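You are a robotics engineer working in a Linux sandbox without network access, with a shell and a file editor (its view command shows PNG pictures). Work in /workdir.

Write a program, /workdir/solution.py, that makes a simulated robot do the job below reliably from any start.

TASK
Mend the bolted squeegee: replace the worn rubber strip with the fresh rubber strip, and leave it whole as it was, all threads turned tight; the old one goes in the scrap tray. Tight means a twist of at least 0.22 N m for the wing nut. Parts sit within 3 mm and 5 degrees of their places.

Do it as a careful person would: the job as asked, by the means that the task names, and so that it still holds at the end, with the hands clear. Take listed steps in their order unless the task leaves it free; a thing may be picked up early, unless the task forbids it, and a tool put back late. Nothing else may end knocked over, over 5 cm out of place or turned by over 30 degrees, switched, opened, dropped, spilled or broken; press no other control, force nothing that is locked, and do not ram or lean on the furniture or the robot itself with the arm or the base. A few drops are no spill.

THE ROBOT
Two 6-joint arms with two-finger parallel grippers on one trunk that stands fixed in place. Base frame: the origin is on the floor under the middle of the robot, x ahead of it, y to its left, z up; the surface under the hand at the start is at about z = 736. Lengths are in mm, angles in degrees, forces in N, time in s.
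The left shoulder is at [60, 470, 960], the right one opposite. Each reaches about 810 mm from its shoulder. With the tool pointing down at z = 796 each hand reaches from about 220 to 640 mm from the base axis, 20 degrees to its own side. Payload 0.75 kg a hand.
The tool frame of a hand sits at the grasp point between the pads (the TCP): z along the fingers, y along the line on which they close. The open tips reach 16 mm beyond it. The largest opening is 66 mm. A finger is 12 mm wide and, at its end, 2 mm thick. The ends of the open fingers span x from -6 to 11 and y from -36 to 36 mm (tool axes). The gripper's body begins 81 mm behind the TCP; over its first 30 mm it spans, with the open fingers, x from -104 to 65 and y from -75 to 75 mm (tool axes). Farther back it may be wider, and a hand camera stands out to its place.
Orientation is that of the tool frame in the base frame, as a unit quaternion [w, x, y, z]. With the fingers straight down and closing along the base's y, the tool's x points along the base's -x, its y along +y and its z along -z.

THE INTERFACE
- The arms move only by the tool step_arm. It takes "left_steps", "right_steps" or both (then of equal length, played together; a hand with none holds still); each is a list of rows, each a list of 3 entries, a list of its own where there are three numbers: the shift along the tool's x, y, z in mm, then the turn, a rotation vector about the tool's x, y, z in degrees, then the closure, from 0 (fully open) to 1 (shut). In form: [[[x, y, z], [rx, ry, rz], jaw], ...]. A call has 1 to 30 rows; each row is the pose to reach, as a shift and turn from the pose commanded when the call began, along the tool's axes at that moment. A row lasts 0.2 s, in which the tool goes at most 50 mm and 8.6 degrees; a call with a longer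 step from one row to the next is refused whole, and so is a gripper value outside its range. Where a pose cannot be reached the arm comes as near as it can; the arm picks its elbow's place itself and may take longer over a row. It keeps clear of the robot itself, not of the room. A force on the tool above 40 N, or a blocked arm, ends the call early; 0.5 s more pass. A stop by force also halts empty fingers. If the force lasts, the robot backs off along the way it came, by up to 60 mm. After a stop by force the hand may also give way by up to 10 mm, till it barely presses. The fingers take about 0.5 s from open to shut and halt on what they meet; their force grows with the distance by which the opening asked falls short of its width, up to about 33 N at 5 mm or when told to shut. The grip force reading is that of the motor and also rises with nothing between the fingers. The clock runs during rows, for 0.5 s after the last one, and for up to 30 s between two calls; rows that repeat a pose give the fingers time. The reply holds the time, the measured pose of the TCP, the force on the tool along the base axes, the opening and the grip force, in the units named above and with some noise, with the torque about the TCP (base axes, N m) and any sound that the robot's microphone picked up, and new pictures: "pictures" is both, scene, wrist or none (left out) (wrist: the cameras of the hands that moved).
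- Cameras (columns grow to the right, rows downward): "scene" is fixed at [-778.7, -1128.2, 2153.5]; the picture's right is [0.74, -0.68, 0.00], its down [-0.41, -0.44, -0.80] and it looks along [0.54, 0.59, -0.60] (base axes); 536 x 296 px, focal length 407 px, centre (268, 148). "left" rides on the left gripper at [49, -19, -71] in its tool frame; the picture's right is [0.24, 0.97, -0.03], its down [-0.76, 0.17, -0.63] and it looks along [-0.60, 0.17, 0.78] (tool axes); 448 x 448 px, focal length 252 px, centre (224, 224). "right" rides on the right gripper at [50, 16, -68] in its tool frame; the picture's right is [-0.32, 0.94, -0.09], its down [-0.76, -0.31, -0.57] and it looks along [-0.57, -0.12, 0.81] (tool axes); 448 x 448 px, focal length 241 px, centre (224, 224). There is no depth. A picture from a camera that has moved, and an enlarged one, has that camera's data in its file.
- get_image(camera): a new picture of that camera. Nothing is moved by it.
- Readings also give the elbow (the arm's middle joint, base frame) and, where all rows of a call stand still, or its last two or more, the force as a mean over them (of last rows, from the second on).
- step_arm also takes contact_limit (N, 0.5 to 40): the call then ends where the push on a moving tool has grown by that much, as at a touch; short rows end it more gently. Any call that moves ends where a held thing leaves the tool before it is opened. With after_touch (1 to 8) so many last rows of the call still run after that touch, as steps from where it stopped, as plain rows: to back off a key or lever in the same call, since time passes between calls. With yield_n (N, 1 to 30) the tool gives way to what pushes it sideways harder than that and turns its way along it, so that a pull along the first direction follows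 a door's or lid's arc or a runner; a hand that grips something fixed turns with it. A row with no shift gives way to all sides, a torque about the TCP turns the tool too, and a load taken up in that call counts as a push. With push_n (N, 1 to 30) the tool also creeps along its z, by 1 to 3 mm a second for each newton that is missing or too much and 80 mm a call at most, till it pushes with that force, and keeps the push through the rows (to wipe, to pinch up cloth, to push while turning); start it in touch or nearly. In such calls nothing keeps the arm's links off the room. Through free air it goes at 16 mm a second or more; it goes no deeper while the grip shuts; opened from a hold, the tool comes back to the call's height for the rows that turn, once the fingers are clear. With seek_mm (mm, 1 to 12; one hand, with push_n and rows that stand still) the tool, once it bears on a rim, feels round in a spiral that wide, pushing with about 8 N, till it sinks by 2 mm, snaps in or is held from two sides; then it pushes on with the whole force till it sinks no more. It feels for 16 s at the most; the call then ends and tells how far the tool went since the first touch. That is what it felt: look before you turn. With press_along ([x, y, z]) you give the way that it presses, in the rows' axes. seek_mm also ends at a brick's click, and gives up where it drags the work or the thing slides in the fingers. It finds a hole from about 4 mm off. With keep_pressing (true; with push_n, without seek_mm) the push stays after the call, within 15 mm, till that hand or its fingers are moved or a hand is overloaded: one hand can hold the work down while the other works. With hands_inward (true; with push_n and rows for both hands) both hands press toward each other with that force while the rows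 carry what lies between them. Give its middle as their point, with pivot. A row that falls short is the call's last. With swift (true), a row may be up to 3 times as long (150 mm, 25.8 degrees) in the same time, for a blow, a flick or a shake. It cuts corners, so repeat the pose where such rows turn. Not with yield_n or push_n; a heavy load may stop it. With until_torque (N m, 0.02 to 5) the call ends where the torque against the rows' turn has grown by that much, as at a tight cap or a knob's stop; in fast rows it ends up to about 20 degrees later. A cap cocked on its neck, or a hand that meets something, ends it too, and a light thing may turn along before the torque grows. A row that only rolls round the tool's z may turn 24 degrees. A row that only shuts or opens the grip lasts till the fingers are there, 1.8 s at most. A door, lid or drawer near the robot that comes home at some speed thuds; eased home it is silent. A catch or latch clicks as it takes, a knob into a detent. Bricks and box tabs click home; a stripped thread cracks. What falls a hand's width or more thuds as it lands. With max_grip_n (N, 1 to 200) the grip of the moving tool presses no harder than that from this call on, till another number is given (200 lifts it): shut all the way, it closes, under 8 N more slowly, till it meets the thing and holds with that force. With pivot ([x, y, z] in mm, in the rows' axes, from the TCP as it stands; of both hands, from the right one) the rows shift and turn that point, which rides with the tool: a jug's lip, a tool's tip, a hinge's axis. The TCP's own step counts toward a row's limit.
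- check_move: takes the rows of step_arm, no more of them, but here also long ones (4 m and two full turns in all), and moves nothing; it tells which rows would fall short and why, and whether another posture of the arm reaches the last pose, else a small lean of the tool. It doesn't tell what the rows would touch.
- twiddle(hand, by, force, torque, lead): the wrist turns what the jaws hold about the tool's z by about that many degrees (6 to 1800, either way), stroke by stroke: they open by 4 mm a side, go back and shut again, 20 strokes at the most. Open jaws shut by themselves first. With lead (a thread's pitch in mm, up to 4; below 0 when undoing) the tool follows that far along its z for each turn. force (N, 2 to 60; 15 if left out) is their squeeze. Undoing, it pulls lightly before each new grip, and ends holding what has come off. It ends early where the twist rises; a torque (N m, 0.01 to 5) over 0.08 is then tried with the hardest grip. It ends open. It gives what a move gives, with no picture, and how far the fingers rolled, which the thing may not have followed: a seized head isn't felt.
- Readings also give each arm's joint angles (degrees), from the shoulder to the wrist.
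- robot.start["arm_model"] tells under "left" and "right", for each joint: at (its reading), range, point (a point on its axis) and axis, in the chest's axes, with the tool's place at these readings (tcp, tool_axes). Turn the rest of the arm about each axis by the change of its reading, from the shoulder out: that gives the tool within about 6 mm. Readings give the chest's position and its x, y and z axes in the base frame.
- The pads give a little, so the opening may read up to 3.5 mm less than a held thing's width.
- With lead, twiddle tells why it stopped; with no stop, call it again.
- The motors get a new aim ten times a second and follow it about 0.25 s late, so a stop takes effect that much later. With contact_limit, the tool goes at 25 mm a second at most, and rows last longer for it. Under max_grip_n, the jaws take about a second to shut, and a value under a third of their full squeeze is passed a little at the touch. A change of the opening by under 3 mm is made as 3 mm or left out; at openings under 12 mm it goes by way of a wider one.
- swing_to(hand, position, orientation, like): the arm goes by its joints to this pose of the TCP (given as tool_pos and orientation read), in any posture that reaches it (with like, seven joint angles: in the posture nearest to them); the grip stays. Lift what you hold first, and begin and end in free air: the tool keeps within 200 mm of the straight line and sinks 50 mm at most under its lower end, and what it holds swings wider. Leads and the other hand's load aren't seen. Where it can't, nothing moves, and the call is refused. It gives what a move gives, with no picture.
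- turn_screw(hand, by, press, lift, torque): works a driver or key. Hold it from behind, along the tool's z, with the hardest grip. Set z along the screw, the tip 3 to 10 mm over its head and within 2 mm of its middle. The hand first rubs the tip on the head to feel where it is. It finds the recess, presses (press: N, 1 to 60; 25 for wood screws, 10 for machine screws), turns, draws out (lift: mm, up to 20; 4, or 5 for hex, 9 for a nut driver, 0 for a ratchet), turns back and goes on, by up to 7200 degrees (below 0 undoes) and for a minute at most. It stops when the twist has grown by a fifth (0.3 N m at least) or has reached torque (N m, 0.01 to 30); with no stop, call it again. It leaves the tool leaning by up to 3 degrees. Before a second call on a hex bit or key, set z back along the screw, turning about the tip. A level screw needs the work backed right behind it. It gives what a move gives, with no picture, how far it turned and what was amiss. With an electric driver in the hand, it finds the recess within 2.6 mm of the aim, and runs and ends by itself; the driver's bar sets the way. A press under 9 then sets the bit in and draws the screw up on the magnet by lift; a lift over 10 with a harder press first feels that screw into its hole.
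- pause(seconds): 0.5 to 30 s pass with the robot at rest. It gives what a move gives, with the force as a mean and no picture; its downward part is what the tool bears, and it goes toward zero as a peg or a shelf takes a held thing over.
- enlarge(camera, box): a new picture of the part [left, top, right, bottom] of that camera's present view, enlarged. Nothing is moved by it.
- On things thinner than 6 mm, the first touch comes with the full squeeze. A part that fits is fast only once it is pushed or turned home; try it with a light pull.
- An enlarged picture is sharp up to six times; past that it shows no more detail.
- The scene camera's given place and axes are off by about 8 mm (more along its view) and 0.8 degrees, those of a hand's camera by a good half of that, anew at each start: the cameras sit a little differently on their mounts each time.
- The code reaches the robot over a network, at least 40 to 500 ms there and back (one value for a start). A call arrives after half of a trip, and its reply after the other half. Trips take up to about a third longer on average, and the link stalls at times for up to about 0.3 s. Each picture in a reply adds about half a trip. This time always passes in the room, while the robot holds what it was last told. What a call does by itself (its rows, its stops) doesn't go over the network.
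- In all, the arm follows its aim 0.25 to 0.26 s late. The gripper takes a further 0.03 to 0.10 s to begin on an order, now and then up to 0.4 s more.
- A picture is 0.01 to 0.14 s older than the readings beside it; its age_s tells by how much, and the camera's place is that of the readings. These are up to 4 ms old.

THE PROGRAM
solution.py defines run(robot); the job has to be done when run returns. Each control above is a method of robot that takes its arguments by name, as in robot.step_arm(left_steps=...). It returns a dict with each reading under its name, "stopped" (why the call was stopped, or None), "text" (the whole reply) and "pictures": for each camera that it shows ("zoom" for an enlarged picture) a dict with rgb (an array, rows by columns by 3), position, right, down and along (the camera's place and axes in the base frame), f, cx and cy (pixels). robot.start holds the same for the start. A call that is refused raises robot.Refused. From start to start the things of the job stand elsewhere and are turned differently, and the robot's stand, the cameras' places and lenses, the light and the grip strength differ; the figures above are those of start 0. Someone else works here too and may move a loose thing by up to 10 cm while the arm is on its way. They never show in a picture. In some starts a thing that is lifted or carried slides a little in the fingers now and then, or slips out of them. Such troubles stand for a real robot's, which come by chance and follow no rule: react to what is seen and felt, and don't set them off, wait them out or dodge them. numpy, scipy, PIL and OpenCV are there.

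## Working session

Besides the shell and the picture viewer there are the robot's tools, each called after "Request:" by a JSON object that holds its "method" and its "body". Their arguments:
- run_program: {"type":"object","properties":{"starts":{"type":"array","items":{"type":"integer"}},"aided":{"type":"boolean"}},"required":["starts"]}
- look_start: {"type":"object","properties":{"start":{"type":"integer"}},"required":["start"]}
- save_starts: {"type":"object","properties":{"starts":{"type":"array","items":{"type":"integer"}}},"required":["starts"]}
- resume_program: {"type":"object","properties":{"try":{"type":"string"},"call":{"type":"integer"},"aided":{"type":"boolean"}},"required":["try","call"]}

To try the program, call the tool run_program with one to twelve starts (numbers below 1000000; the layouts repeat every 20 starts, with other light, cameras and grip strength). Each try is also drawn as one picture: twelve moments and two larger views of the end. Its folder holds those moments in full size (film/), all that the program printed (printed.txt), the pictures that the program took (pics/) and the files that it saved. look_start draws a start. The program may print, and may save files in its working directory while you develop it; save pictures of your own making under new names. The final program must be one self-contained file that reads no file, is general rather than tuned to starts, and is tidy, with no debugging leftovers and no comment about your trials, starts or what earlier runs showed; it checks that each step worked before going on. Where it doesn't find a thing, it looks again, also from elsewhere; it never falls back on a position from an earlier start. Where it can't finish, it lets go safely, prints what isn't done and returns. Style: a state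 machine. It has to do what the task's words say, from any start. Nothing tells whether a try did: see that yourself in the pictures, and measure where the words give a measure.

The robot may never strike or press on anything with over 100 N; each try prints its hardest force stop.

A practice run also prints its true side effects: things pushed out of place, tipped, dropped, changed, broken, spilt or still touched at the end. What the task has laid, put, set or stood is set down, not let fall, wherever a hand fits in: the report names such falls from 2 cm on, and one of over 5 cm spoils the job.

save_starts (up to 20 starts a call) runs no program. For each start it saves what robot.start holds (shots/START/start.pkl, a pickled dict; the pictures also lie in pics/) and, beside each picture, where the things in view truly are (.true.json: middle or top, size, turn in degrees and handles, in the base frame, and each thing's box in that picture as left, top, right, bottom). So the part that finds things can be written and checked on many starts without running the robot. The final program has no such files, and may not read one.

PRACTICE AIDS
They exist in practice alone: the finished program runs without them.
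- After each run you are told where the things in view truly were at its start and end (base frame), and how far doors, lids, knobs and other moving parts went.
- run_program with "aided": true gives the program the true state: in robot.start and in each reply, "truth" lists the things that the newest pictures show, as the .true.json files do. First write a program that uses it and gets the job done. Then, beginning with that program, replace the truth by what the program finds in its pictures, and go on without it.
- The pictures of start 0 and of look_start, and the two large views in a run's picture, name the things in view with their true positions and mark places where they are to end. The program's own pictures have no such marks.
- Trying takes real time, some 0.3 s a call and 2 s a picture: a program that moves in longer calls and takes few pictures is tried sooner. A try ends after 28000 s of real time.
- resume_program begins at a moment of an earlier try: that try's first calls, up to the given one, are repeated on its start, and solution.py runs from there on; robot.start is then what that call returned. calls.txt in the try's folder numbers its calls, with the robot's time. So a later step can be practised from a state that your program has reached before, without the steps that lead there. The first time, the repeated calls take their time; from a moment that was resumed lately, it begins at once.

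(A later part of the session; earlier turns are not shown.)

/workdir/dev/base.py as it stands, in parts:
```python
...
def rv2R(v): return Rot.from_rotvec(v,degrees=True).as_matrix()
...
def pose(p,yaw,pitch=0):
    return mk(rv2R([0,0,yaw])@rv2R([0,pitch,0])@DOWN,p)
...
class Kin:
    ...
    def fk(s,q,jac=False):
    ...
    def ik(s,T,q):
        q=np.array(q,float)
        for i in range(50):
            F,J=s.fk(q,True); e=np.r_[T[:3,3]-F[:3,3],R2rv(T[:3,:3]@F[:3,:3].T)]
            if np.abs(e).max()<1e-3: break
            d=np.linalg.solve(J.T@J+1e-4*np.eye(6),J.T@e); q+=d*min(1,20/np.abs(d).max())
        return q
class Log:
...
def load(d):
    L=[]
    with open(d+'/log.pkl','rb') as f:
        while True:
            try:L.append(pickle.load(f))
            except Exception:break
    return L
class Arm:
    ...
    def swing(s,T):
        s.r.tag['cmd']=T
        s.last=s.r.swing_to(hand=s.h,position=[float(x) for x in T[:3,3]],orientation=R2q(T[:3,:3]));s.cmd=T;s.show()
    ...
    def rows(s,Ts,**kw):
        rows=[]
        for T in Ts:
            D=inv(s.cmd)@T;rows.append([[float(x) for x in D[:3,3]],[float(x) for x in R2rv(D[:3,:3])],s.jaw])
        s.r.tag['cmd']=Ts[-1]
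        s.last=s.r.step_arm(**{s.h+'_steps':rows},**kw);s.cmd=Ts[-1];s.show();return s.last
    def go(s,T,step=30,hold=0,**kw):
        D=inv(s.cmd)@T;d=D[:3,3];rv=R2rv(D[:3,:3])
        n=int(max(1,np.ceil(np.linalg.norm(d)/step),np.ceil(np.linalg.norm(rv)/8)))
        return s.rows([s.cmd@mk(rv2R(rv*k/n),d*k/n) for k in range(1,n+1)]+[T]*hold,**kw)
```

```bash
cd /workdir; head -40 runs/003_start2/printed.txt | sed 's/cmd \[[^]]*\]//' | cut -c1-170; cd dev; python3 -c "
from base import *
L=load('../runs/003_start2');print([round(l[3].get('real',0),1) for l in L]);print(L[2][2]['text'])"
```

```text
1 1.9  err [ 0.7  0.3 -2.4] [-0.46  0.92  0.11] dq [-0.12 -0.99  0.21  0.11 -0.24 -0.03] [9.3, 5.4, 5.1] 65.9 None
2 3.2  err [-1.4  0.3 -0.6] [0.24 0.21 0.  ] dq [-0.1  -0.03 -0.07  0.   -0.22 -0.1 ] [2.3, -2.1, 5.1] 65.9 None
3 4.8  err [-1.3 -0.4 -1.8] [0.24 0.21 0.  ] dq [-0.14 -0.21  0.    0.   -0.11 -0.15] [0.6, -1.4, 6.1] 65.9 None
4 6.4  err [-1.3 -0.4 -1.8] [0.24 0.21 0.  ] dq [-0.14 -0.21  0.    0.   -0.11 -0.15] [0.6, -1.5, 5.8] 65.9 None
5 8.1  err [-1.3 -0.4 -1.8] [0.24 0.21 0.  ] dq [-0.14 -0.21  0.    0.   -0.11 -0.15] [0.4, -1.5, 6.0] 65.9 None
0.25 6 8.9  err [ 1.05  0.75 -2.42] [ 0.33  0.08 -0.18] dq [ 0.08 -0.38  0.16  0.17 -0.08  0.22] [-3.2, 3.9, 2.1] 65.9 None
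0.5 7 9.8  err [ 2.42  0.06 -0.87] [ 0.17 -0.26 -0.25] dq [ 0.09 -0.33  0.39  0.33 -0.02  0.24] [1.3, -1.3, 3.7] 65.9 None
0.75 8 10.6  err [ 1.7  -0.67 -1.97] [-0.06  0.09  0.04] dq [ 0.14 -0.45  0.37 -0.11  0.06  0.14] [1.0, -0.3, 2.3] 65.9 None
1 9 11.5  err [ 1.9   0.75 -1.91] [ 0.11 -0.15 -0.27] dq [ 0.14 -0.24  0.03  0.21  0.22  0.35] [2.9, -0.9, 3.6] 65.9 None
1.25 10 12.3  err [ 1.2   0.84 -3.18] [0.43 0.06 0.11] dq [ 0.08 -0.48  0.18  0.24 -0.06 -0.11] [-3.2, 3.7, 2.3] 65.9 None
1.5 11 13.2  err [ 1.21  1.68 -2.5 ] [0.05 0.09 0.16] dq [ 0.25 -0.13 -0.29 -0.03  0.32  0.11] [3.7, -2.4, 4.8] 65.9 None
1.75 12 14.1  err [ 1.34  0.48 -2.36] [-0.02 -0.02 -0.02] dq [ 0.15 -0.24 -0.07  0.01  0.32  0.18] [0.0, 0.3, 2.0] 65.9 None
2 13 14.9  err [ 1.67  0.13 -2.56] [ 0.02 -0.23 -0.11] dq [ 0.08 -0.27 -0.04  0.21  0.44  0.13] [-0.3, 0.8, 2.7] 65.9 None
2 14 15.8  err [ 1.07  0.73 -3.26] [ 0.14 -0.13 -0.11] dq [ 0.07 -0.26 -0.2   0.21  0.43  0.13] [2.2, -2.6, 4.3] 65.9 None
2 15 16.6  err [ 1.07  0.73 -3.26] [ 0.14 -0.13 -0.11] dq [ 0.07 -0.26 -0.2   0.21  0.43  0.13] [2.2, -1.8, 3.0] 65.9 None
1.75 16 17.5  err [-3.36  1.58 -6.26] [ 0.82  0.62 -0.04] dq [-0.2  -0.48 -0.5   0.03 -0.04 -0.17] [-10.8, 13.9, -1.3] 65.9 None
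1.5 17 18.3  err [-4.49  2.68 -8.6 ] [1.14 1.17 0.03] dq [-0.13 -0.74 -0.56 -0.18 -0.32 -0.12] [-10.3, 11.3, -0.9] 65.9 None
1.25 18 19.2  err [ -5.     2.44 -10.88] [1.21 1.39 0.22] dq [-0.14 -0.98 -0.61 -0.31 -0.22 -0.27] [-9.1, 11.6, -1.9] 65.9 None
1 19 20.0  err [ -5.5    2.55 -14.01] [ 1.37  1.61 -0.05] dq [-0.16 -1.27 -0.73 -0.35 -0.09 -0.  ] [-6.7, 7.2, -2.1] 65.9 None
0.75 20 20.9  err [ -5.3    3.53 -15.97] [ 1.75  1.71 -0.1 ] dq [-0.14 -1.5  -0.72 -0.15 -0.22 -0.  ] [-4.0, 5.0, -2.4] 65.9 None
0.5 21 21.7  err [ -5.68   3.66 -18.37] [ 2.14  1.8  -0.03] dq [-0.24 -1.8  -0.68  0.04 -0.32 -0.22] [-5.1, 4.3, -3.9] 65.9 None
0.25 22 22.6  err [ -5.05   3.25 -19.92] [1.94 2.05 0.05] dq [-0.09 -2.02 -0.58 -0.26 -0.21 -0.06] [-5.1, 4.6, -4.8] 65.9 None
0 23 23.4  err [ -5.1   3.2 -22.1] [2.31 2.04 0.12] dq [-0.2  -2.31 -0.51 -0.   -0.26 -0.32] [-2.1, 1.4, -4.4] 65.9 None
-0.25 24 24.3  err [ -4.94   4.1  -24.62] [2.46 2.51 0.3 ] dq [-0.02 -2.61 -0.47 -0.23 -0.42 -0.25] [-2.4, 1.0, -6.2] 65.9 None
-0.5 25 25.3  err [ -5.27   4.17 -27.08] [ 2.47  2.52 -0.2 ] dq [-0.04 -2.68 -0.82 -0.22 -0.03  0.21] [0.6, -1.3, -6.8] 65.9 None
-0.75 26 26.2  err [ -5.48   4.58 -26.58] [ 2.58  2.42 -0.13] dq [-0.09 -2.52 -0.97 -0.05 -0.05  0.05] [1.4, -2.1, -6.7] 65.9 None
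-1 27 27.0  err [ -5.87   4.06 -27.82] [ 2.71  2.78 -0.06] dq [-0.1  -2.8  -0.69 -0.22 -0.38  0.03] [0.8, -1.0, -5.7] 65.9 None
-1.1 28 27.9  err [ -5.94   3.58 -27.85] [ 2.61  2.85 -0.04] dq [-0.1  -2.83 -0.64 -0.33 -0.39  0.03] [-0.4, -0.2, -7.1] 65.9 None
-1.2 29 28.7  err [ -5.51   2.89 -27.58] [ 2.51  2.68 -0.01] dq [-0.14 -2.82 -0.59 -0.27 -0.26 -0.05] [1.1, -2.4, -6.1] 65.9 None
-1.3 30 29.6  err [ -4.38   3.39 -26.42] [ 2.49  2.16 -0.09] dq [-0.15 -2.56 -0.8   0.12  0.05 -0.09] [6.7, -5.8, -4.6] 65.9 None
-1.4 31 30.4  err [ -4.54   3.19 -27.16] [ 2.52  2.45 -0.07] dq [-0.1  -2.74 -0.61 -0.07 -0.16 -0.02] [0.1, 0.2, -7.2] 65.9 None
-1.5 32 31.3  err [ -5.1    2.28 -27.61] [ 2.54  2.51 -0.04] dq [-0.21 -2.84 -0.52 -0.09 -0.21 -0.15] [-1.0, 0.5, -7.5] 65.9 None
-1.5 33 32.1  err [ -4.6    2.68 -27.61] [ 2.54  2.51 -0.04] dq [-0.14 -2.85 -0.5  -0.09 -0.22 -0.07] [-1.2, 0.0, -6.3] 65.9 None
-1.5 34 33.0  err [ -4.6    2.68 -27.61] [ 2.54  2.51 -0.04] dq [-0.14 -2.85 -0.5  -0.09 -0.22 -0.07] [-0.6, -0.8, -7.3] 65.9 None
-1 35 33.9  err [  0.53   1.76 -20.42] [ 1.59  1.36 -0.18] dq [ 0.15 -2.33 -0.03  0.07  0.28  0.31] [8.9, -9.1, -2.2] 65.9 None
-0.5 36 34.7  err [  1.23   0.87 -14.18] [1.32 0.64 0.14] dq [ 0.01 -1.79  0.25  0.42  0.14 -0.25] [8.9, -9.2, 0.5] 65.9 None
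0 37 35.6  err [  1.5   0.9 -10.3] [0.72 0.53 0.  ] dq [ 0.17 -1.27  0.11  0.09  0.26  0.14] [6.8, -7.2, 1.6] 65.9 None
0.5 38 36.4  err [ 1.92  0.46 -6.57] [ 0.31  0.19 -0.13] dq [ 0.18 -0.82  0.09  0.08  0.37  0.29] [4.5, -4.6, 3.3] 65.9 None
1 39 37.3  err [ 1.9  -0.15 -2.01] [ 0.1  -0.38  0.07] dq [ 0.01 -0.27  0.07  0.37  0.37 -0.16] [0.7, -0.9, 3.5] 65.9 None
0 40 38.1  err [ -5.5   2.4 -15.7] [1.36 1.64 0.  ] dq [-0.16 -1.29 -0.94 -0.33  0.13 -0.07] [-1.2, 0.9, -1.6] 65.9 None
[0, 1.3, 0.8, 0.9, 0.9, 1.0, 0.5, 0.5, 0.5, 0.5, 0.7, 0.6, 0.6, 0.5, 0.5, 0.5, 0.6, 0.6, 0.6, 0.6, 0.6, 0.6, 0.6, 0.5, 0.5, 0.6, 0.5, 0.5, 0.6, 0.5, 0.5, 0.5, 0.5, 0.5, 0.6, 0.5, 0.5, 0.6, 0.5, 0.5, 0.6]
t: 3.2
left_tool_pos: [384.6, 104.3, 912.4]
left_orientation: [-0.002, 0.061, 0.998, 0.002]
left_ft_force: [2.3, -2.1, 5.1]
left_wrist_torque: [0.23, 0.21, 0.02]
left_finger_gap: 65.9
left_finger_force: 0.0
left_joint angles: [48.4, 29.9, 0.0, 75.3, 0.1, 75.2, 41.3]
left_elbow: [193.0, 320.0, 1191.0]
right_tool_pos: [250.2, -399.5, 997.1]
right_orientation: [-0.008, -0.001, 1.0, -0.004]
right_ft_force: [9.7, 4.1, 4.9]
right_wrist_torque: [-0.21, 0.36, 0.03]
right_finger_gap: 65.9
right_finger_force: 0.1
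right_joint angles: [20.3, -28.0, 0.0, 128.8, -0.1, 80.3, 20.2]
right_elbow: [-23.0, -501.0, 1253.0]
chest position: [-0.1, -0.1, 959.9]
chest axes: [[1.0, 0.0, 0.0], [0.0, 1.0, 0.0], [0.0, 0.0, 1.0]]
```

```bash
cd /workdir; cat > solution.py <<'E'
import sys; sys.path.insert(0,'/workdir/dev')
from base import *
def proj(pic,P):
    d=np.array(P)-pic['position'];return np.array([d@pic['right'],d@pic['down']])/(d@pic['along'])*pic['f']+[pic['cx'],pic['cy']]
def zoom(robot,h,c,r):
    c=np.clip(c,r,448-r)
    return robot.enlarge(camera=h,box=[int(c[0]-r),int(c[1]-r),int(c[0]-r)+2*r,int(c[1]-r)+2*r])
def run(robot):
    robot=Log(robot);t0=time.time()
    T={x['name']:x for x in robot.start['truth']}
    L=Arm(robot,'left');Rr=Arm(robot,'right')
    Rr.swing(pose([380,-330,950],0,20))
    robot.get_image(camera='right')
    sq=np.array(T['clamp bar']['centre']); yaw=T['clamp bar']['yaw']+90
    L.swing(pose([400,200,980],0,25));robot.get_image(camera='left')
    L.swing(pose(sq+[0,0,100],yaw));robot.get_image(camera='left')
    L.go(pose(sq+[0,0,60],yaw),pictures='wrist')
    pic=L.last['pictures']['left']
    q0=L.kin.ik(L.cmd,L.q)
    tips=[proj(pic,(L.T@[0,y,16,1])[:3]) for y in(-33,33,0)]
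    zoom(robot,'left',tips[0]+[-20,20],56);zoom(robot,'left',tips[1]+[20,20],56)
    zoom(robot,'left',proj(pic,sq+[0,0,15]),38)
    L.jaw=1;L.go(pose(sq+[0,0,70],yaw),hold=3,pictures='wrist');zoom(robot,'left',tips[2]+[0,20],56)
    L.jaw=.5;L.go(pose(sq+[0,0,70],yaw),hold=3,pictures='wrist')
    L.jaw=0
    back=np.array([.6,3.5,1.5,1,-1,1]);lag=np.zeros(6)
    rng=np.random.default_rng(0)
    for n in (2,4):
      for k in range(8):
        qt=q0+rng.normal(size=6)*.1
        L.rows([L.kin.fk(qt+lag-back*a) for a in [.5,1,1]+list(np.linspace(1,0,n+1)[1:])])
        e=qt-L.q;print('HOP',n,e,L.T[:3,3]-L.kin.fk(qt)[:3,3]);lag+=e*(1 if k==0 else .5)
    for dy in (-90,-45,45,90,0):
        L.go(pose(sq+[0,0,65],yaw+dy),pictures='wrist')
        if dy in(-90,90): zoom(robot,'left',proj(L.last['pictures']['left'],sq+[0,0,15]),38)
    for u in (-70,70):
        L.go(pose(sq+rv2R([0,0,yaw])@[0,u,65],yaw),pictures='wrist')
    f=np.array(T['fresh rubber strip']['centre']);fy=T['fresh rubber strip']['yaw']+90
    L.go(pose(f+[0,0,80],fy),pictures='wrist')
    L.go(pose(f+[0,0,45],fy),pictures='wrist')
    zoom(robot,'left',proj(L.last['pictures']['left'],f+[12,0,5]),38)
    L.go(pose(f+[0,100,70],fy-70,-10),pictures='wrist')
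    L.go(pose(f+[80,0,70],fy-90,0),pictures='wrist')
    L.go(pose(f+[110,0,130],fy,25),pictures='wrist')
    L.go(pose(f+[170,0,50],fy,0),pictures='wrist')
    zoom(robot,'left',proj(L.last['pictures']['left'],f+[160,0,-10]),70)
    L.go(pose(f+[140,0,50],fy,-20),pictures='wrist')
    zoom(robot,'left',proj(L.last['pictures']['left'],f+[180,0,-10]),70)
    print(time.time()-t0)
E
```

```text
(no output)
```

Request:
{"method": "run_program", "body": {"starts": [0,2,3,5,6,7], "aided": true}}

```text
start 0: the program ran to its end; ended at 73 s after 48 calls; force stops 0; side effects: none; picture: runs/004_start0/film.png
truly, at the start (base frame, mm): bolted squeegee middle [403.0, 166.0, 756.0], turned -98.0 degrees; fresh rubber strip middle [338.0, 451.0, 758.0], turned -96.0 degrees; clamp bar middle [373.0, 170.0, 761.0], turned -97.0 degrees; wing nut middle [382.0, 241.0, 776.0], turned -98.0 degrees; wing nut middle [373.0, 170.0, 777.0], turned -23.0 degrees; wing nut middle [364.0, 100.0, 777.0], turned -13.0 degrees; worn rubber strip middle [361.0, 172.0, 753.0], turned -97.0 degrees; scrap top [362.0, -98.0, 740.0], turned -108.0 degrees; scrap tray middle [362.0, -98.0, 750.0], turned -108.0 degrees; squeegee parts board middle [445.0, 440.0, 746.0], turned -96.0 degrees; leaflet middle [701.0, 69.0, 869.0], turned -96.0 degrees
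truly, at the end (base frame, mm): bolted squeegee middle [403.0, 166.0, 756.0], turned -98.0 degrees; fresh rubber strip middle [338.0, 451.0, 758.0], turned -96.0 degrees; clamp bar middle [373.0, 170.0, 761.0], turned -97.0 degrees; worn rubber strip middle [361.0, 172.0, 753.0], turned -97.0 degrees; scrap top [362.0, -98.0, 740.0], turned -108.0 degrees; squeegee parts board middle [445.0, 440.0, 746.0], turned -96.0 degrees; scrap tray middle [362.0, -98.0, 750.0], turned -108.0 degrees; leaflet middle [701.0, 69.0, 869.0], turned -96.0 degrees
 0.19  0.68] [3.9, -3.5, 5.0] 65.9 None
HOP 4 [ 0.22  0.02 -0.23 -0.15  0.3   0.38] [ 0.55  1.17 -0.81]
28 39.2 cmd [372.36 169.19 821.96] err [ 1.04  0.81 -0.76] [ 0.11  0.08 -0.09] dq [ 0.16 -0.18  0.15  0.03 -0.1   0.23] [4.3, -2.6, 4.7] 65.9 None
HOP 4 [-0.09  0.04  0.14  0.13 -0.14 -0.26] [ 0.18 -0.62  0.92]
29 41.3 cmd [372.21 169.31 821.21] err [ 0.79  0.99 -0.51] [0.07 0.18 0.01] dq [ 0.2  -0.13  0.12 -0.09 -0.17  0.24] [4.8, -2.1, 4.8] 65.9 None
HOP 4 [-0.01  0.07  0.04 -0.06 -0.13 -0.12] [-0.16 -0.13  0.71]
30 44.4 cmd [373. 170. 826.] err [-2.7  2.  -7.4] [0.77 0.68 0.51] dq [-0.09 -0.86 -0.22  0.1   0.05 -0.66] [2.7, -2.7, 0.0] 65.9 None
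32 46.6 cmd [373. 170. 826.] err [-2.4  2.2 -7.4] [ 0.81  0.62 -0.21] dq [-0.08 -0.86 -0.21  0.19  0.06  0.01] [1.6, -1.7, -0.7] 65.9 None
33 49.7 cmd [373. 170. 826.] err [-2.5  2.3 -7.4] [ 0.86  0.66 -0.55] dq [-0.09 -0.87 -0.19  0.21 -0.01  0.34] [-2.8, 1.5, -0.2] 65.9 None
34 51.8 cmd [373. 170. 826.] err [-2.5  2.4 -7.4] [ 0.93  0.67 -0.54] dq [-0.1  -0.89 -0.16  0.26 -0.08  0.29] [1.2, -1.8, -0.1] 65.9 None
36 55.2 cmd [373. 170. 826.] err [-2.4  2.4 -7.4] [0.74 0.76 0.46] dq [ 0.01 -0.87 -0.21  0.    0.02 -0.45] [1.6, -2.0, -1.1] 65.9 None
37 56.6 cmd [364.47 100.52 826.  ] err [-1.87  4.78 -5.6 ] [0.73 0.64 0.  ] dq [ 0.21 -0.3  -0.69 -0.04  0.02  0.22] [-10.5, 12.8, 1.8] 65.9 None
38 58.4 cmd [381.53 239.48 826.  ] err [ -4.33   1.32 -13.6 ] [1.38 1.87 0.23] dq [-0.22 -2.24  0.44  0.02 -0.53 -0.47] [12.0, -8.1, -4.3] 65.9 None
39 60.8 cmd [338. 451. 838.] err [-1.9 -2.4 -6.3] [0.08 1.49 0.27] dq [-0.49 -1.57  0.37 -0.06 -0.29 -0.72] [12.5, -0.8, -3.4] 65.9 None
40 61.9 cmd [338. 451. 803.] err [ 0.8 -1.7  1.6] [-0.01 -0.11  0.27] dq [-0.34  0.23  0.16  0.   -0.27 -0.61] [3.5, -0.3, 6.1] 65.9 None
42 64.7 cmd [338. 551. 828.] err [-5.9 -2.8 -6.2] [-0.18  0.99  0.26] dq [-0.2  -0.56 -0.98  0.12  0.66 -0.46] [-6.6, -4.3, -3.0] 65.9 None
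43 66.5 cmd [418. 451. 828.] err [-6.9  2.3 -3.5] [-0.13  0.66  0.41] dq [ 0.41  0.2  -1.25 -0.22  0.4   0.15] [-12.3, 1.2, 0.1] 65.9 None
44 69.6 cmd [448. 451. 888.] err [-3.  -0.6 -4.7] [-0.03  0.71 -0.68] dq [-0.19 -0.33 -0.64  0.14  0.27  0.47] [-17.5, 0.7, -1.2] 65.9 None
45 71.2 cmd [508. 451. 808.] err [-1.4  0.  -0.9] [ 0.14  0.45 -0.19] dq [-0.06 -0.13  0.03  0.15 -0.35  0.04] [3.8, -0.7, 4.7] 65.9 None
47 72.8 cmd [478. 451. 808.] err [ -5.6  -1.1 -14. ] [-0.05  2.61 -0.2 ] dq [-0.1  -2.08  0.49 -0.28 -1.02  0.29] [11.6, -0.4, -6.2] 65.9 None
59.480122804641724

start 2: the program ran to its end; ended at 72 s after 48 calls; force stops 0; side effects: none; picture: runs/004_start2/film.png
truly, at the start (base frame, mm): bolted squeegee middle [437.0, 70.0, 758.0], turned -97.0 degrees; fresh rubber strip middle [394.0, 345.0, 760.0], turned -94.0 degrees; clamp bar middle [406.0, 74.0, 763.0], turned -97.0 degrees; wing nut middle [416.0, 144.0, 778.0], turned 90.0 degrees; wing nut middle [407.0, 74.0, 778.0], turned 153.0 degrees; wing nut middle [398.0, 4.0, 778.0], turned 94.0 degrees; worn rubber strip middle [394.0, 76.0, 754.0], turned -97.0 degrees; scrap top [429.0, -253.0, 741.0], turned -100.0 degrees; scrap tray middle [429.0, -253.0, 752.0], turned -100.0 degrees; squeegee parts board middle [500.0, 338.0, 747.0], turned -94.0 degrees
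truly, at the end (base frame, mm): bolted squeegee middle [439.0, 114.0, 758.0], turned -105.0 degrees; fresh rubber strip middle [394.0, 347.0, 759.0], turned -94.0 degrees; scrap top [429.0, -253.0, 741.0], turned -100.0 degrees; squeegee parts board middle [501.0, 340.0, 747.0], turned -94.0 degrees; scrap tray middle [429.0, -253.0, 752.0], turned -100.0 degrees; leaflet middle [765.0, 60.0, 870.0], turned -95.0 degrees
5  0.14 -0.3  -0.09] [2.8, -2.4, 4.8] 65.9 None
HOP 4 [ 0.06 -0.06  0.17  0.02 -0.18 -0.32] [0.58 0.25 0.33]
28 38.5 cmd [405.84  73.22 824.54] err [ 1.56  2.08 -2.34] [ 0.32  0.17 -0.13] dq [ 0.25 -0.34  0.16  0.09 -0.17  0.34] [2.5, -2.1, 5.0] 65.9 None
HOP 4 [ 0.14  0.01 -0.   -0.05  0.04  0.27] [0.97 0.65 0.06]
29 40.5 cmd [405.15  72.74 824.13] err [ 1.05  1.96 -0.93] [ 0.2   0.13 -0.06] dq [ 0.21 -0.09 -0.03  0.04 -0.12  0.25] [2.8, -2.9, 4.4] 65.9 None
HOP 4 [ 0.04  0.25 -0.19 -0.07  0.07  0.05] [-0.03  0.2   1.44]
30 43.6 cmd [406.  74. 828.] err [-1.4  1.1 -6.7] [0.34 0.3  0.19] dq [-0.03 -0.53 -0.38 -0.    0.45 -0.22] [-0.9, 0.4, 2.2] 65.9 None
32 45.7 cmd [406.  74. 828.] err [-2.6  2.6 -6.6] [ 0.71  0.67 -0.36] dq [-0.01 -0.5  -0.41 -0.04 -0.06  0.36] [-4.9, 5.2, 3.2] 65.9 None
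33 48.8 cmd [406.  74. 828.] err [-1.9  1.5 -6.4] [ 0.54  0.55 -0.44] dq [-0.03 -0.6  -0.19 -0.06  0.02  0.44] [4.6, -5.3, 3.7] 65.9 None
34 50.8 cmd [406.  74. 828.] err [-2.3  1.3 -6.4] [ 0.44  0.54 -0.38] dq [-0.05 -0.52 -0.34 -0.13  0.17  0.38] [-7.0, 7.2, 1.5] 65.9 None
36 54.3 cmd [406.  74. 828.] err [-2.2  2.6 -7. ] [0.84 0.64 0.23] dq [-0.02 -0.65 -0.23  0.08 -0.18 -0.28] [-3.2, 1.8, 2.4] 65.9 None
37 55.6 cmd [397.47   4.52 828.  ] err [-0.07  5.68 -9.  ] [0.72 0.53 0.  ] dq [ 0.33 -0.1  -1.56 -0.    0.77  0.33] [-15.4, 21.1, 0.9] 65.9 None
38 57.4 cmd [414.53 143.48 828.  ] err [ -4.83   3.12 -22.3 ] [1.73 2.08 0.23] dq [-0.06 -2.85  0.35 -0.16 -0.2  -0.21] [13.6, -13.0, -5.3] 65.9 None
39 59.5 cmd [394. 345. 840.] err [ -4.4  -0.2 -10.5] [ 0.88  2.15 -0.24] dq [-0.32 -1.97  0.42  0.08 -0.78 -0.13] [12.3, -5.0, -4.4] 65.9 None
40 60.6 cmd [394. 345. 805.] err [ 0.2 -0.3  0.4] [ 0.13  0.34 -0.24] dq [-0.03 -0.15  0.38  0.   -0.59  0.21] [2.4, -1.6, 5.4] 65.9 None
42 63.4 cmd [394. 445. 830.] err [ -5.6  -0.9 -12.8] [0.43 2.21 0.06] dq [-0.43 -2.12 -0.08  0.69  0.16 -0.98] [2.2, -1.0, -8.3] 65.9 None
43 65.1 cmd [474. 345. 830.] err [-4.3  2.2 -3.2] [0.02 0.65 0.19] dq [ 0.19  0.04 -0.83 -0.2   0.16  0.12] [-12.4, 4.4, 1.0] 65.9 None
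44 68.4 cmd [504. 345. 890.] err [-3.1  0.8 -5.9] [ 0.34  0.78 -0.41] dq [-0.11 -0.29 -0.86  0.27  0.29  0.29] [-22.5, 5.0, -1.8] 65.9 None
45 69.9 cmd [564. 345. 810.] err [-3.5  1.3 -8.1] [ 0.28  1.48 -0.24] dq [ 0.08 -1.06  0.3  -0.09 -0.75  0.36] [8.0, -1.9, 2.0] 65.9 None
47 71.5 cmd [534. 345. 810.] err [ -5.8   3.5 -20.6] [0.77 2.71 0.16] dq [ 0.22 -2.59  0.42 -0.24 -0.63  0.31] [14.8, -3.2, -7.3] 65.9 None
59.53517937660217

start 3: the program ran to its end; ended at 86 s after 48 calls; force stops 0; side effects: none; picture: runs/004_start3/film.png
truly, at the start (base frame, mm): bolted squeegee middle [376.0, 126.0, 754.0], turned -67.0 degrees; fresh rubber strip middle [364.0, 425.0, 756.0], turned -88.0 degrees; clamp bar middle [350.0, 115.0, 759.0], turned -67.0 degrees; wing nut middle [350.0, 115.0, 773.0], turned 48.0 degrees; wing nut middle [376.0, 54.0, 772.0], turned -67.0 degrees; worn rubber strip middle [339.0, 110.0, 751.0], turned -67.0 degrees; scrap top [445.0, -141.0, 739.0], turned -99.0 degrees; scrap tray middle [445.0, -141.0, 750.0], turned -99.0 degrees; squeegee parts board middle [463.0, 429.0, 745.0], turned -88.0 degrees; leaflet middle [762.0, 168.0, 868.0], turned -87.0 degrees
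truly, at the end (base frame, mm): bolted squeegee middle [376.0, 126.0, 754.0], turned -67.0 degrees; fresh rubber strip middle [364.0, 425.0, 756.0], turned -88.0 degrees; clamp bar middle [350.0, 115.0, 759.0], turned -67.0 degrees; worn rubber strip middle [339.0, 110.0, 751.0], turned -67.0 degrees; squeegee parts board middle [463.0, 429.0, 745.0], turned -88.0 degrees; scrap tray middle [445.0, -141.0, 750.0], turned -99.0 degrees; leaflet middle [762.0, 168.0, 868.0], turned -87.0 degrees
57  0.32] [1.9, -2.4, 4.9] 66.0 None
HOP 4 [ 0.15 -0.02 -0.14 -0.13  0.43  0.47] [ 0.99  0.03 -0.72]
28 45.5 cmd [349.91 114.23 819.95] err [ 0.89  1.27 -0.35] [ 0.17  0.04 -0.  ] dq [ 0.15 -0.06  0.02  0.09 -0.12  0.11] [2.8, -2.7, 4.9] 66.0 None
HOP 4 [ 0.05 -0.01  0.33 -0.05 -0.48  0.02] [ 0.47 -0.11  1.36]
29 47.8 cmd [349.56 114.11 818.95] err [ 0.84  1.89 -1.35] [ 0.22 -0.13  0.06] dq [ 0.13 -0.04 -0.23  0.29  0.19 -0.09] [-2.0, 3.6, 3.2] 66.0 None
HOP 4 [-0.    0.01 -0.09  0.18  0.07 -0.19] [ 0.18  0.56 -0.33]
30 51.2 cmd [350. 115. 824.] err [-2.6  2.9 -7.8] [0.86 0.67 0.26] dq [-0.03 -0.8  -0.33  0.02  0.04 -0.3 ] [-3.2, 2.8, 0.1] 66.0 None
32 54.1 cmd [350. 115. 824.] err [-2.5  2.8 -7.8] [ 0.83  0.66 -0.49] dq [-0.03 -0.81 -0.32  0.02  0.07  0.44] [-1.0, 0.3, 0.7] 66.0 None
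33 57.7 cmd [350. 115. 824.] err [-2.9  3.2 -8. ] [ 0.82  0.83 -0.43] dq [ 0.02 -0.8  -0.38 -0.14  0.01  0.53] [-5.6, 6.6, -0.2] 66.0 None
34 59.9 cmd [350. 115. 824.] err [-2.2  3.4 -8. ] [ 0.95  0.61 -0.41] dq [-0.   -0.82 -0.34  0.16  0.04  0.32] [-2.8, 4.0, 0.0] 66.0 None
36 64.0 cmd [350. 115. 824.] err [-2.1  3.  -8. ] [0.81 0.63 0.18] dq [ 0.03 -0.82 -0.33  0.02  0.13 -0.17] [-1.3, 3.3, 0.7] 66.0 None
37 65.6 cmd [377.35  50.56 824.  ] err [-1.45  5.24 -5.5 ] [ 0.61  0.47 -0.16] dq [ 0.22  0.01 -1.15 -0.01  0.38  0.38] [-11.2, 16.0, 1.3] 66.0 None
38 67.6 cmd [322.65 179.44 824.  ] err [ -2.55   3.36 -15.1 ] [ 1.66  1.62 -0.16] dq [ 0.1  -2.46  0.42 -0.11 -0.28  0.33] [8.8, -10.0, -5.4] 66.0 None
39 70.5 cmd [364. 425. 836.] err [ -3.6  -1.2 -11.9] [0.2  1.61 0.29] dq [-0.29 -2.16 -0.1  -0.07  0.64 -0.53] [11.7, -2.3, -6.2] 66.0 None
40 71.9 cmd [364. 425. 801.] err [ 0.7 -0.6 -0.4] [0.23 0.   0.18] dq [-0.24 -0.19  0.19  0.37 -0.04 -0.71] [3.2, -1.4, 5.0] 66.0 None
42 75.4 cmd [364. 525. 826.] err [ -8.3  -1.9 -10.2] [-0.35  1.8   0.02] dq [-0.01 -1.33 -0.9   0.15  0.43 -0.07] [-3.0, -1.7, -8.0] 66.0 None
43 77.5 cmd [444. 425. 826.] err [-4.6  0.8 -2.4] [-0.17  0.65  0.51] dq [ 0.17  0.06 -0.71 -0.33  0.03 -0.13] [-12.7, 2.0, 1.8] 66.0 None
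44 80.9 cmd [474. 425. 886.] err [-2.9 -0.5 -5.1] [ 0.    0.43 -0.36] dq [-0.13 -0.15 -0.9   0.07  0.61  0.25] [-18.7, 1.7, 0.1] 66.0 None
45 83.0 cmd [534. 425. 806.] err [-0.6  0.6 -2.7] [-0.12  0.46  0.06] dq [ 0.13 -0.43  0.2  -0.19 -0.21  0.18] [1.3, 0.3, 5.4] 66.0 None
47 85.2 cmd [504. 425. 806.] err [ -5.5   1.4 -18.1] [0.16 2.87 0.13] dq [ 0.18 -2.61  0.69 -0.77 -0.91  0.74] [13.5, -1.0, -7.2] 66.0 None
65.24668574333191

start 5: the program ran to its end; ended at 67 s after 48 calls; force stops 0; side effects: none; picture: runs/004_start5/film.png
truly, at the start (base frame, mm): bolted squeegee middle [380.0, 206.0, 770.0], turned -73.0 degrees; fresh rubber strip middle [293.0, 453.0, 772.0], turned -85.0 degrees; clamp bar middle [352.0, 198.0, 775.0], turned -73.0 degrees; wing nut middle [332.0, 264.0, 789.0], turned -73.0 degrees; wing nut middle [352.0, 198.0, 790.0], turned 51.0 degrees; wing nut middle [372.0, 132.0, 790.0], turned -31.0 degrees; worn rubber strip middle [341.0, 194.0, 766.0], turned -73.0 degrees; scrap top [415.0, -68.0, 754.0], turned -83.0 degrees; scrap tray middle [415.0, -68.0, 764.0], turned -83.0 degrees; squeegee parts board middle [396.0, 462.0, 760.0], turned -85.0 degrees; leaflet middle [708.0, 237.0, 883.0], turned -87.0 degrees
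truly, at the end (base frame, mm): bolted squeegee middle [380.0, 206.0, 770.0], turned -73.0 degrees; fresh rubber strip middle [293.0, 453.0, 772.0], turned -85.0 degrees; clamp bar middle [352.0, 198.0, 775.0], turned -73.0 degrees; worn rubber strip middle [341.0, 194.0, 766.0], turned -73.0 degrees; scrap top [415.0, -68.0, 754.0], turned -83.0 degrees; squeegee parts board middle [396.0, 462.0, 760.0], turned -85.0 degrees; scrap tray middle [415.0, -68.0, 764.0], turned -83.0 degrees; leaflet middle [708.0, 237.0, 883.0], turned -87.0 degrees
6 -0.11 -0.19] [2.4, -0.9, 5.8] 66.0 None
HOP 4 [-0.13 -0.25  0.18  0.41 -0.03 -0.45] [ 0.52 -0.2  -1.03]
28 36.3 cmd [351.49 197.43 834.63] err [ 1.41  0.67 -0.13] [ 0.01  0.05 -0.1 ] dq [ 0.22 -0.12  0.18 -0.03 -0.1   0.33] [2.2, -1.2, 4.6] 66.0 None
HOP 4 [ 0.13 -0.06  0.15 -0.28 -0.01  0.3 ] [ 0.73 -0.47  0.18]
29 38.3 cmd [351.12 197.48 834.3 ] err [ 0.68  0.52 -0.9 ] [ 0.32 -0.01 -0.16] dq [-0.   -0.24  0.18  0.31 -0.16 -0.03] [1.9, -1.6, 6.2] 66.0 None
HOP 4 [-0.16 -0.15  0.08  0.2  -0.07 -0.21] [-0.37 -0.39 -0.68]
30 41.3 cmd [352. 198. 840.] err [-3.   2.4 -8.2] [0.87 0.78 0.57] dq [-0.09 -0.98 -0.33  0.11  0.15 -0.72] [-3.4, 2.9, -0.5] 66.0 None
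32 43.1 cmd [352. 198. 840.] err [-3.4  3.4 -8.2] [ 1.06  0.92 -0.13] dq [-0.05 -0.96 -0.38  0.18 -0.05 -0.03] [-0.6, 1.0, -0.6] 66.0 None
33 46.1 cmd [352. 198. 840.] err [-3.1  3.6 -8.2] [ 0.9   0.94 -0.25] dq [ 0.06 -0.93 -0.43  0.03  0.05  0.3 ] [-0.1, 1.3, -0.1] 66.0 None
34 48.0 cmd [352. 198. 840.] err [-3.1  3.3 -8.2] [ 0.84  0.95 -0.74] dq [ 0.05 -0.94 -0.42 -0.02  0.09  0.81] [1.6, -2.5, 0.3] 66.0 None
36 51.0 cmd [352. 198. 840.] err [-2.9  3.7 -8.2] [1.03 0.85 0.72] dq [ 0.02 -0.95 -0.4   0.21  0.02 -0.83] [0.9, 0.4, 0.5] 66.0 None
37 52.2 cmd [372.47 131.06 840.  ] err [-2.57  4.34 -3.9 ] [ 0.39  0.52 -0.2 ] dq [ 0.18  0.07 -0.98 -0.14  0.28  0.46] [-9.9, 11.2, 0.7] 66.0 None
38 54.0 cmd [331.53 264.94 840.  ] err [ -5.53   0.86 -11.1 ] [ 1.03  1.66 -0.09] dq [-0.34 -1.8  -0.13 -0.26 -0.01 -0.07] [9.4, -8.3, -4.8] 66.0 None
39 56.0 cmd [293. 453. 852.] err [-2.1 -3.3 -5. ] [0.06 1.15 0.04] dq [-0.82 -1.28  0.05 -0.05  0.07 -0.83] [10.2, -1.7, -6.8] 66.0 None
40 57.0 cmd [293. 453. 817.] err [ 0.6 -1.5  2.6] [-0.    0.11  0.04] dq [-0.34  0.37  0.35 -0.02 -0.84 -0.37] [2.0, -1.1, 6.2] 66.0 None
42 59.5 cmd [293. 553. 842.] err [-4.7 -2.4 -2.7] [-0.04  0.64  0.12] dq [-0.2   0.07 -0.83  0.32  0.27 -0.52] [-6.2, -4.7, -1.8] 66.0 None
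43 61.1 cmd [373. 453. 842.] err [-5.   0.6 -2.4] [-0.18  0.48  0.27] dq [ 0.2   0.16 -0.87 -0.29  0.24  0.13] [-11.3, 1.0, 0.7] 66.0 None
44 64.1 cmd [403. 453. 902.] err [-3.8  0.6 -3.5] [ 0.27  0.69 -0.49] dq [-0.13 -0.14 -0.75  0.38  0.18  0.2 ] [-15.0, 0.3, 0.0] 66.0 None
45 65.5 cmd [463. 453. 822.] err [-1.4  0.6  0.3] [-0.37  0.67  0.04] dq [ 0.27 -0.09  0.23 -0.51 -0.8   0.55] [2.6, 0.6, 4.8] 66.0 None
47 66.8 cmd [433. 453. 822.] err [ -4.5   0.7 -11.5] [0.26 2.5  0.19] dq [-0.01 -1.96  0.55 -0.12 -1.12  0.01] [11.9, 0.1, -6.5] 66.0 None
55.27843999862671

start 6: the program ran to its end; ended at 65 s after 48 calls; force stops 0; side effects: none; picture: runs/004_start6/film.png
truly, at the start (base frame, mm): bolted squeegee middle [411.0, 94.0, 750.0], turned -143.0 degrees; fresh rubber strip middle [405.0, 332.0, 752.0], turned -93.0 degrees; clamp bar middle [394.0, 116.0, 755.0], turned -143.0 degrees; wing nut middle [446.0, 155.0, 770.0], turned 104.0 degrees; wing nut middle [394.0, 116.0, 769.0], turned -64.0 degrees; wing nut middle [342.0, 77.0, 768.0], turned -143.0 degrees; worn rubber strip middle [387.0, 125.0, 747.0], turned -143.0 degrees; scrap top [443.0, -277.0, 735.0], turned -105.0 degrees; scrap tray middle [443.0, -277.0, 746.0], turned -105.0 degrees; squeegee parts board middle [502.0, 327.0, 741.0], turned -93.0 degrees
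truly, at the end (base frame, mm): bolted squeegee middle [411.0, 94.0, 750.0], turned -143.0 degrees; fresh rubber strip middle [405.0, 332.0, 752.0], turned -93.0 degrees; clamp bar middle [394.0, 116.0, 755.0], turned -143.0 degrees; worn rubber strip middle [387.0, 125.0, 747.0], turned -143.0 degrees; scrap top [443.0, -277.0, 735.0], turned -105.0 degrees; squeegee parts board middle [502.0, 327.0, 741.0], turned -93.0 degrees; scrap tray middle [443.0, -277.0, 746.0], turned -105.0 degrees; leaflet middle [767.0, 33.0, 864.0], turned -93.0 degrees
3 -0.05 -0.27  0.13] [1.6, -1.9, 5.1] 66.0 None
HOP 4 [ 0.02 -0.1   0.13 -0.2  -0.16 -0.05] [-0.37 -0.26 -0.31]
28 34.9 cmd [393.89 115.2  815.65] err [ 0.51  0.8  -1.45] [0.36 0.18 0.03] dq [ 0.06 -0.33  0.31  0.14 -0.36 -0.04] [2.5, -1.1, 5.1] 66.0 None
HOP 4 [-0.08 -0.13  0.24  0.08 -0.17 -0.19] [ 0.07 -0.66 -0.  ]
29 37.0 cmd [393.71 115.35 815.3 ] err [ 0.09  1.45 -1.5 ] [ 0.28  0.08 -0.23] dq [ 0.07 -0.13 -0.08  0.15 -0.04  0.23] [-1.0, 0.8, 3.2] 66.0 None
HOP 4 [-0.03  0.14 -0.27  0.05  0.23  0.17] [-0.39  0.32 -0.06]
30 39.9 cmd [394. 116. 820.] err [-2.6  3.3 -7.5] [0.76 0.62 0.56] dq [ 0.02 -0.61 -0.53  0.08  0.15 -0.58] [-7.6, 8.1, 0.5] 66.0 None
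32 41.8 cmd [394. 116. 820.] err [-2.5  3.3 -7.5] [ 0.85  0.59 -0.44] dq [-0.01 -0.65 -0.45  0.18  0.07  0.33] [-4.0, 5.6, 0.5] 66.0 None
33 44.9 cmd [394. 116. 820.] err [-2.3  3.1 -7. ] [ 0.84  0.52 -0.38] dq [-0.03 -0.61 -0.41  0.24  0.05  0.23] [-3.8, 4.3, 1.5] 66.0 None
34 46.6 cmd [394. 116. 820.] err [-2.3  3.2 -7. ] [ 0.91  0.54 -0.17] dq [-0.03 -0.64 -0.36  0.26 -0.04  0.01] [-4.1, 4.5, 2.6] 66.0 None
36 49.7 cmd [394. 116. 820.] err [-2.5  2.9 -7. ] [0.87 0.46 0.69] dq [-0.08 -0.6  -0.42  0.29  0.07 -0.92] [-2.7, 4.3, 1.5] 66.0 None
37 50.9 cmd [338.1   73.87 820.  ] err [ -2.6    5.23 -11.5 ] [1.43 0.82 0.02] dq [ 0.04 -1.15 -0.42  0.18 -0.08 -0.07] [5.7, -8.1, -1.0] 66.0 None
38 52.5 cmd [449.9  158.13 820.  ] err [-5.1   2.27 -6.1 ] [0.56 0.36 0.18] dq [-0.25 -0.01 -1.3   0.24  0.68 -0.54] [-11.5, 10.9, 1.6] 66.0 None
39 54.4 cmd [405. 332. 832.] err [ -6.1  -0.6 -13.7] [ 0.98  2.27 -0.33] dq [-0.47 -2.24  0.18  0.07 -0.41 -0.19] [12.4, -5.7, -4.5] 66.0 None
40 55.4 cmd [405. 332. 797.] err [-0.9 -0.8 -0.5] [0.24 0.45 0.02] dq [-0.2  -0.23  0.28  0.08 -0.56 -0.27] [1.1, -0.7, 4.7] 66.0 None
42 57.9 cmd [405. 432. 822.] err [ -5.2  -0.6 -13. ] [0.17 2.04 0.22] dq [-0.2  -2.12 -0.06  0.17  0.24 -0.52] [7.1, -1.2, -8.8] 66.0 None
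43 59.6 cmd [485. 332. 822.] err [-1.8  1.6 -5.3] [0.1  0.56 0.25] dq [ 0.16 -0.54 -0.26 -0.1   0.23 -0.03] [-12.9, 3.9, 1.8] 66.0 None
44 62.6 cmd [515. 332. 882.] err [-2.9 -0.6 -5.9] [ 0.17  0.79 -0.56] dq [-0.21 -0.39 -0.64  0.12  0.19  0.38] [-21.6, 4.5, -1.0] 66.0 None
45 64.0 cmd [575. 332. 802.] err [ -6.4   2.  -18.7] [0.64 2.51 0.13] dq [ 0.04 -2.27  0.47 -0.03 -0.79 -0.08] [14.4, -2.8, -2.3] 66.0 None
47 65.2 cmd [545. 332. 802.] err [ -6.7   2.8 -22.8] [0.8  2.96 0.22] dq [ 0.11 -2.83  0.57 -0.42 -0.78  0.28] [13.5, -3.8, -6.7] 66.0 None
53.10401749610901

start 7: the program ran to its end; ended at 91 s after 48 calls; force stops 0; side effects: none; picture: runs/004_start7/film.png
truly, at the start (base frame, mm): bolted squeegee middle [350.0, 106.0, 766.0], turned -101.0 degrees; fresh rubber strip middle [365.0, 429.0, 768.0], turned -92.0 degrees; clamp bar middle [319.0, 112.0, 772.0], turned -101.0 degrees; wing nut middle [332.0, 184.0, 787.0], turned -101.0 degrees; wing nut middle [319.0, 112.0, 788.0], turned 38.0 degrees; wing nut middle [306.0, 40.0, 787.0], turned -101.0 degrees; worn rubber strip middle [307.0, 114.0, 763.0], turned -101.0 degrees; scrap top [507.0, -186.0, 749.0], turned -90.0 degrees; squeegee parts board middle [474.0, 426.0, 756.0], turned -92.0 degrees; leaflet middle [743.0, 168.0, 878.0], turned -91.0 degrees; scrap tray middle [507.0, -186.0, 760.0], turned -90.0 degrees
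truly, at the end (base frame, mm): bolted squeegee middle [351.0, 111.0, 766.0], turned -101.0 degrees; fresh rubber strip middle [365.0, 429.0, 768.0], turned -92.0 degrees; clamp bar middle [320.0, 117.0, 772.0], turned -101.0 degrees; wing nut middle [334.0, 188.0, 787.0], turned -101.0 degrees; wing nut middle [320.0, 117.0, 788.0], turned 38.0 degrees; wing nut middle [306.0, 45.0, 787.0], turned -101.0 degrees; worn rubber strip middle [307.0, 119.0, 763.0], turned -101.0 degrees; scrap top [507.0, -186.0, 749.0], turned -90.0 degrees; squeegee parts board middle [474.0, 426.0, 756.0], turned -92.0 degrees; scrap tray middle [507.0, -186.0, 760.0], turned -90.0 degrees; leaflet middle [743.0, 168.0, 878.0], turned -91.0 degrees
5 -0.39  0.38  0.24 -0.37 -0.14] [3.2, -2.5, 5.5] 66.0 None
HOP 4 [-0.15 -0.26  0.37  0.   -0.34 -0.05] [-0.56 -1.14 -0.37]
28 48.1 cmd [318.66 112.01 832.42] err [1.34 1.49 0.38] [ 0.03  0.14 -0.27] dq [ 0.3   0.04  0.01 -0.11 -0.17  0.63] [2.2, -2.1, 5.6] 66.0 None
HOP 4 [ 0.27  0.3  -0.18 -0.35  0.03  0.74] [0.65 0.94 1.54]
29 50.5 cmd [318.24 111.37 831.36] err [1.06 1.53 0.04] [0.38 0.   0.11] dq [ 0.13 -0.07  0.13  0.26 -0.37 -0.12] [2.4, -2.0, 5.1] 66.0 None
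HOP 4 [-0.03  0.04  0.03  0.2  -0.19 -0.38] [0.04 0.51 0.43]
30 53.8 cmd [319. 112. 837.] err [-2.2  2.4 -7. ] [0.69 0.42 0.45] dq [-0.08 -0.66 -0.44  0.07  0.29 -0.57] [-2.9, 3.5, -0.1] 66.0 None
32 57.0 cmd [319. 112. 837.] err [-2.5  3.  -7.2] [ 0.94  0.54 -0.31] dq [-0.09 -0.73 -0.37  0.13  0.03  0.15] [-3.2, 5.3, 1.4] 66.0 None
33 60.7 cmd [319. 112. 837.] err [-3.   2.8 -6.9] [ 0.85  0.74 -0.17] dq [-0.06 -0.7  -0.35 -0.12 -0.07  0.18] [-3.3, 3.8, 1.0] 66.0 None
34 63.1 cmd [319. 112. 837.] err [-2.5  3.3 -6.9] [ 0.97  0.8  -0.45] dq [ 0.02 -0.76 -0.25 -0.09 -0.25  0.52] [-1.2, 2.1, 1.9] 66.0 None
36 67.3 cmd [319. 112. 837.] err [-2.5  3.  -7.2] [0.88 0.72 0.33] dq [-0.   -0.76 -0.32 -0.09 -0.05 -0.28] [-4.9, 5.1, 0.0] 66.0 None
37 69.1 cmd [305.64  43.29 837.  ] err [-1.74  6.01 -6.  ] [0.75 0.62 0.22] dq [ 0.24 -0.05 -1.19 -0.18  0.29  0.1 ] [-6.5, 14.1, 0.6] 66.0 None
38 71.3 cmd [332.36 180.71 837.  ] err [ -3.46   1.79 -15.6 ] [1.65 1.57 0.09] dq [-0.18 -2.49  0.39 -0.03 -0.18 -0.25] [9.6, -10.9, -4.7] 66.0 None
39 74.3 cmd [365. 429. 848.] err [-3.2 -2.2 -9.8] [0.37 1.48 0.05] dq [-0.59 -1.8  -0.05  0.21  0.32 -0.79] [12.3, -2.3, -6.8] 66.0 None
40 75.9 cmd [365. 429. 813.] err [-0.1 -1.2  0.6] [0.23 0.23 0.05] dq [-0.35 -0.03  0.23  0.31 -0.45 -0.64] [3.1, -1.6, 5.7] 66.0 None
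42 79.5 cmd [365. 529. 838.] err [-6.8 -2.7 -8.8] [-0.37  1.63  0.23] dq [-0.19 -1.1  -0.8   0.11  0.32 -0.45] [-2.4, -2.3, -6.6] 66.0 None
43 81.7 cmd [445. 429. 838.] err [-5.6  1.6 -4.5] [-0.23  0.73  0.38] dq [ 0.31 -0.06 -1.02 -0.39  0.37  0.18] [-11.7, 1.6, 0.8] 66.0 None
44 85.3 cmd [475. 429. 898.] err [-2.3 -0.5 -5.5] [ 0.11  0.54 -0.72] dq [-0.23 -0.34 -0.67  0.27  0.46  0.46] [-17.9, 1.2, -1.5] 66.0 None
45 87.2 cmd [535. 429. 818.] err [ 0.9 -0.6 -1. ] [ 0.02  0.92 -0.18] dq [-0.04 -0.79  1.25 -0.07 -1.37  0.18] [4.0, -1.7, 4.9] 66.0 None
47 89.9 cmd [505. 429. 818.] err [ -6.4   1.6 -17.5] [ 0.32  2.86 -0.16] dq [ 0.16 -2.36  0.37 -0.27 -0.87  0.58] [13.4, -0.7, -6.5] 66.0 None
68.25961446762085
```

```bash
cd /workdir; cat > dev/show.py <<'E'
import sys; sys.path.insert(0,'/workdir/dev')
from base import *
import cv2,glob
def rundir(n,s): return glob.glob(f'/workdir/runs/{int(n):03d}_start{s}*')[0]
def pics(d):
    return [(i,c,p,l) for i,l in enumerate(load(d)) for c,p in l[2].get('pictures',{}).items()]
def mont(ims,cols=4,sz=400,labels=None,out='/workdir/pics/m.png'):
    rows=(len(ims)+cols-1)//cols;W=np.zeros((rows*sz,cols*sz,3),np.uint8)
    for i,im in enumerate(ims):
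        k=sz/max(im.shape[:2]);im=cv2.resize(np.ascontiguousarray(im),None,fx=k,fy=k,interpolation=cv2.INTER_AREA if k<1 else cv2.INTER_CUBIC)[:sz,:sz]
        if im.ndim==2: im=np.dstack([im]*3)
        im=np.ascontiguousarray(im)
        if labels: cv2.putText(im,str(labels[i]),(3,14),0,.45,(255,0,255),1)
        W[i//cols*sz:i//cols*sz+im.shape[0],i%cols*sz:i%cols*sz+im.shape[1]]=im
    cv2.imwrite(out,W[...,::-1])
if __name__=='__main__':
    P=pics(rundir(sys.argv[1],sys.argv[2]))
    if len(sys.argv)==3: print([(i,c[0]) for i,c,p,l in P])
    else:
        ids=[]
        for a in sys.argv[5:]:
            ids+=list(range(int(a.split('-')[0]),int(a.split('-')[-1])+1))
        S=[x for x in P if x[0] in ids]
        mont([x[2]['rgb'] for x in S],int(sys.argv[3]),int(sys.argv[4]),[f'{x[0]} {x[1]}' for x in S])
E
python3 dev/show.py 4 0; python3 dev/show.py 4 0 4 400 2 4 8 9 10 12 31 41 42 44 46 48
```

```text
[(0, 's'), (0, 'r'), (0, 'l'), (2, 'r'), (4, 'l'), (6, 'l'), (7, 'l'), (8, 'z'), (9, 'z'), (10, 'z'), (11, 'l'), (12, 'z'), (13, 'l'), (30, 'l'), (31, 'z'), (32, 'l'), (33, 'l'), (34, 'l'), (35, 'z'), (36, 'l'), (37, 'l'), (38, 'l'), (39, 'l'), (40, 'l'), (41, 'z'), (42, 'l'), (43, 'l'), (44, 'l'), (45, 'l'), (46, 'z'), (47, 'l'), (48, 'z')]
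```

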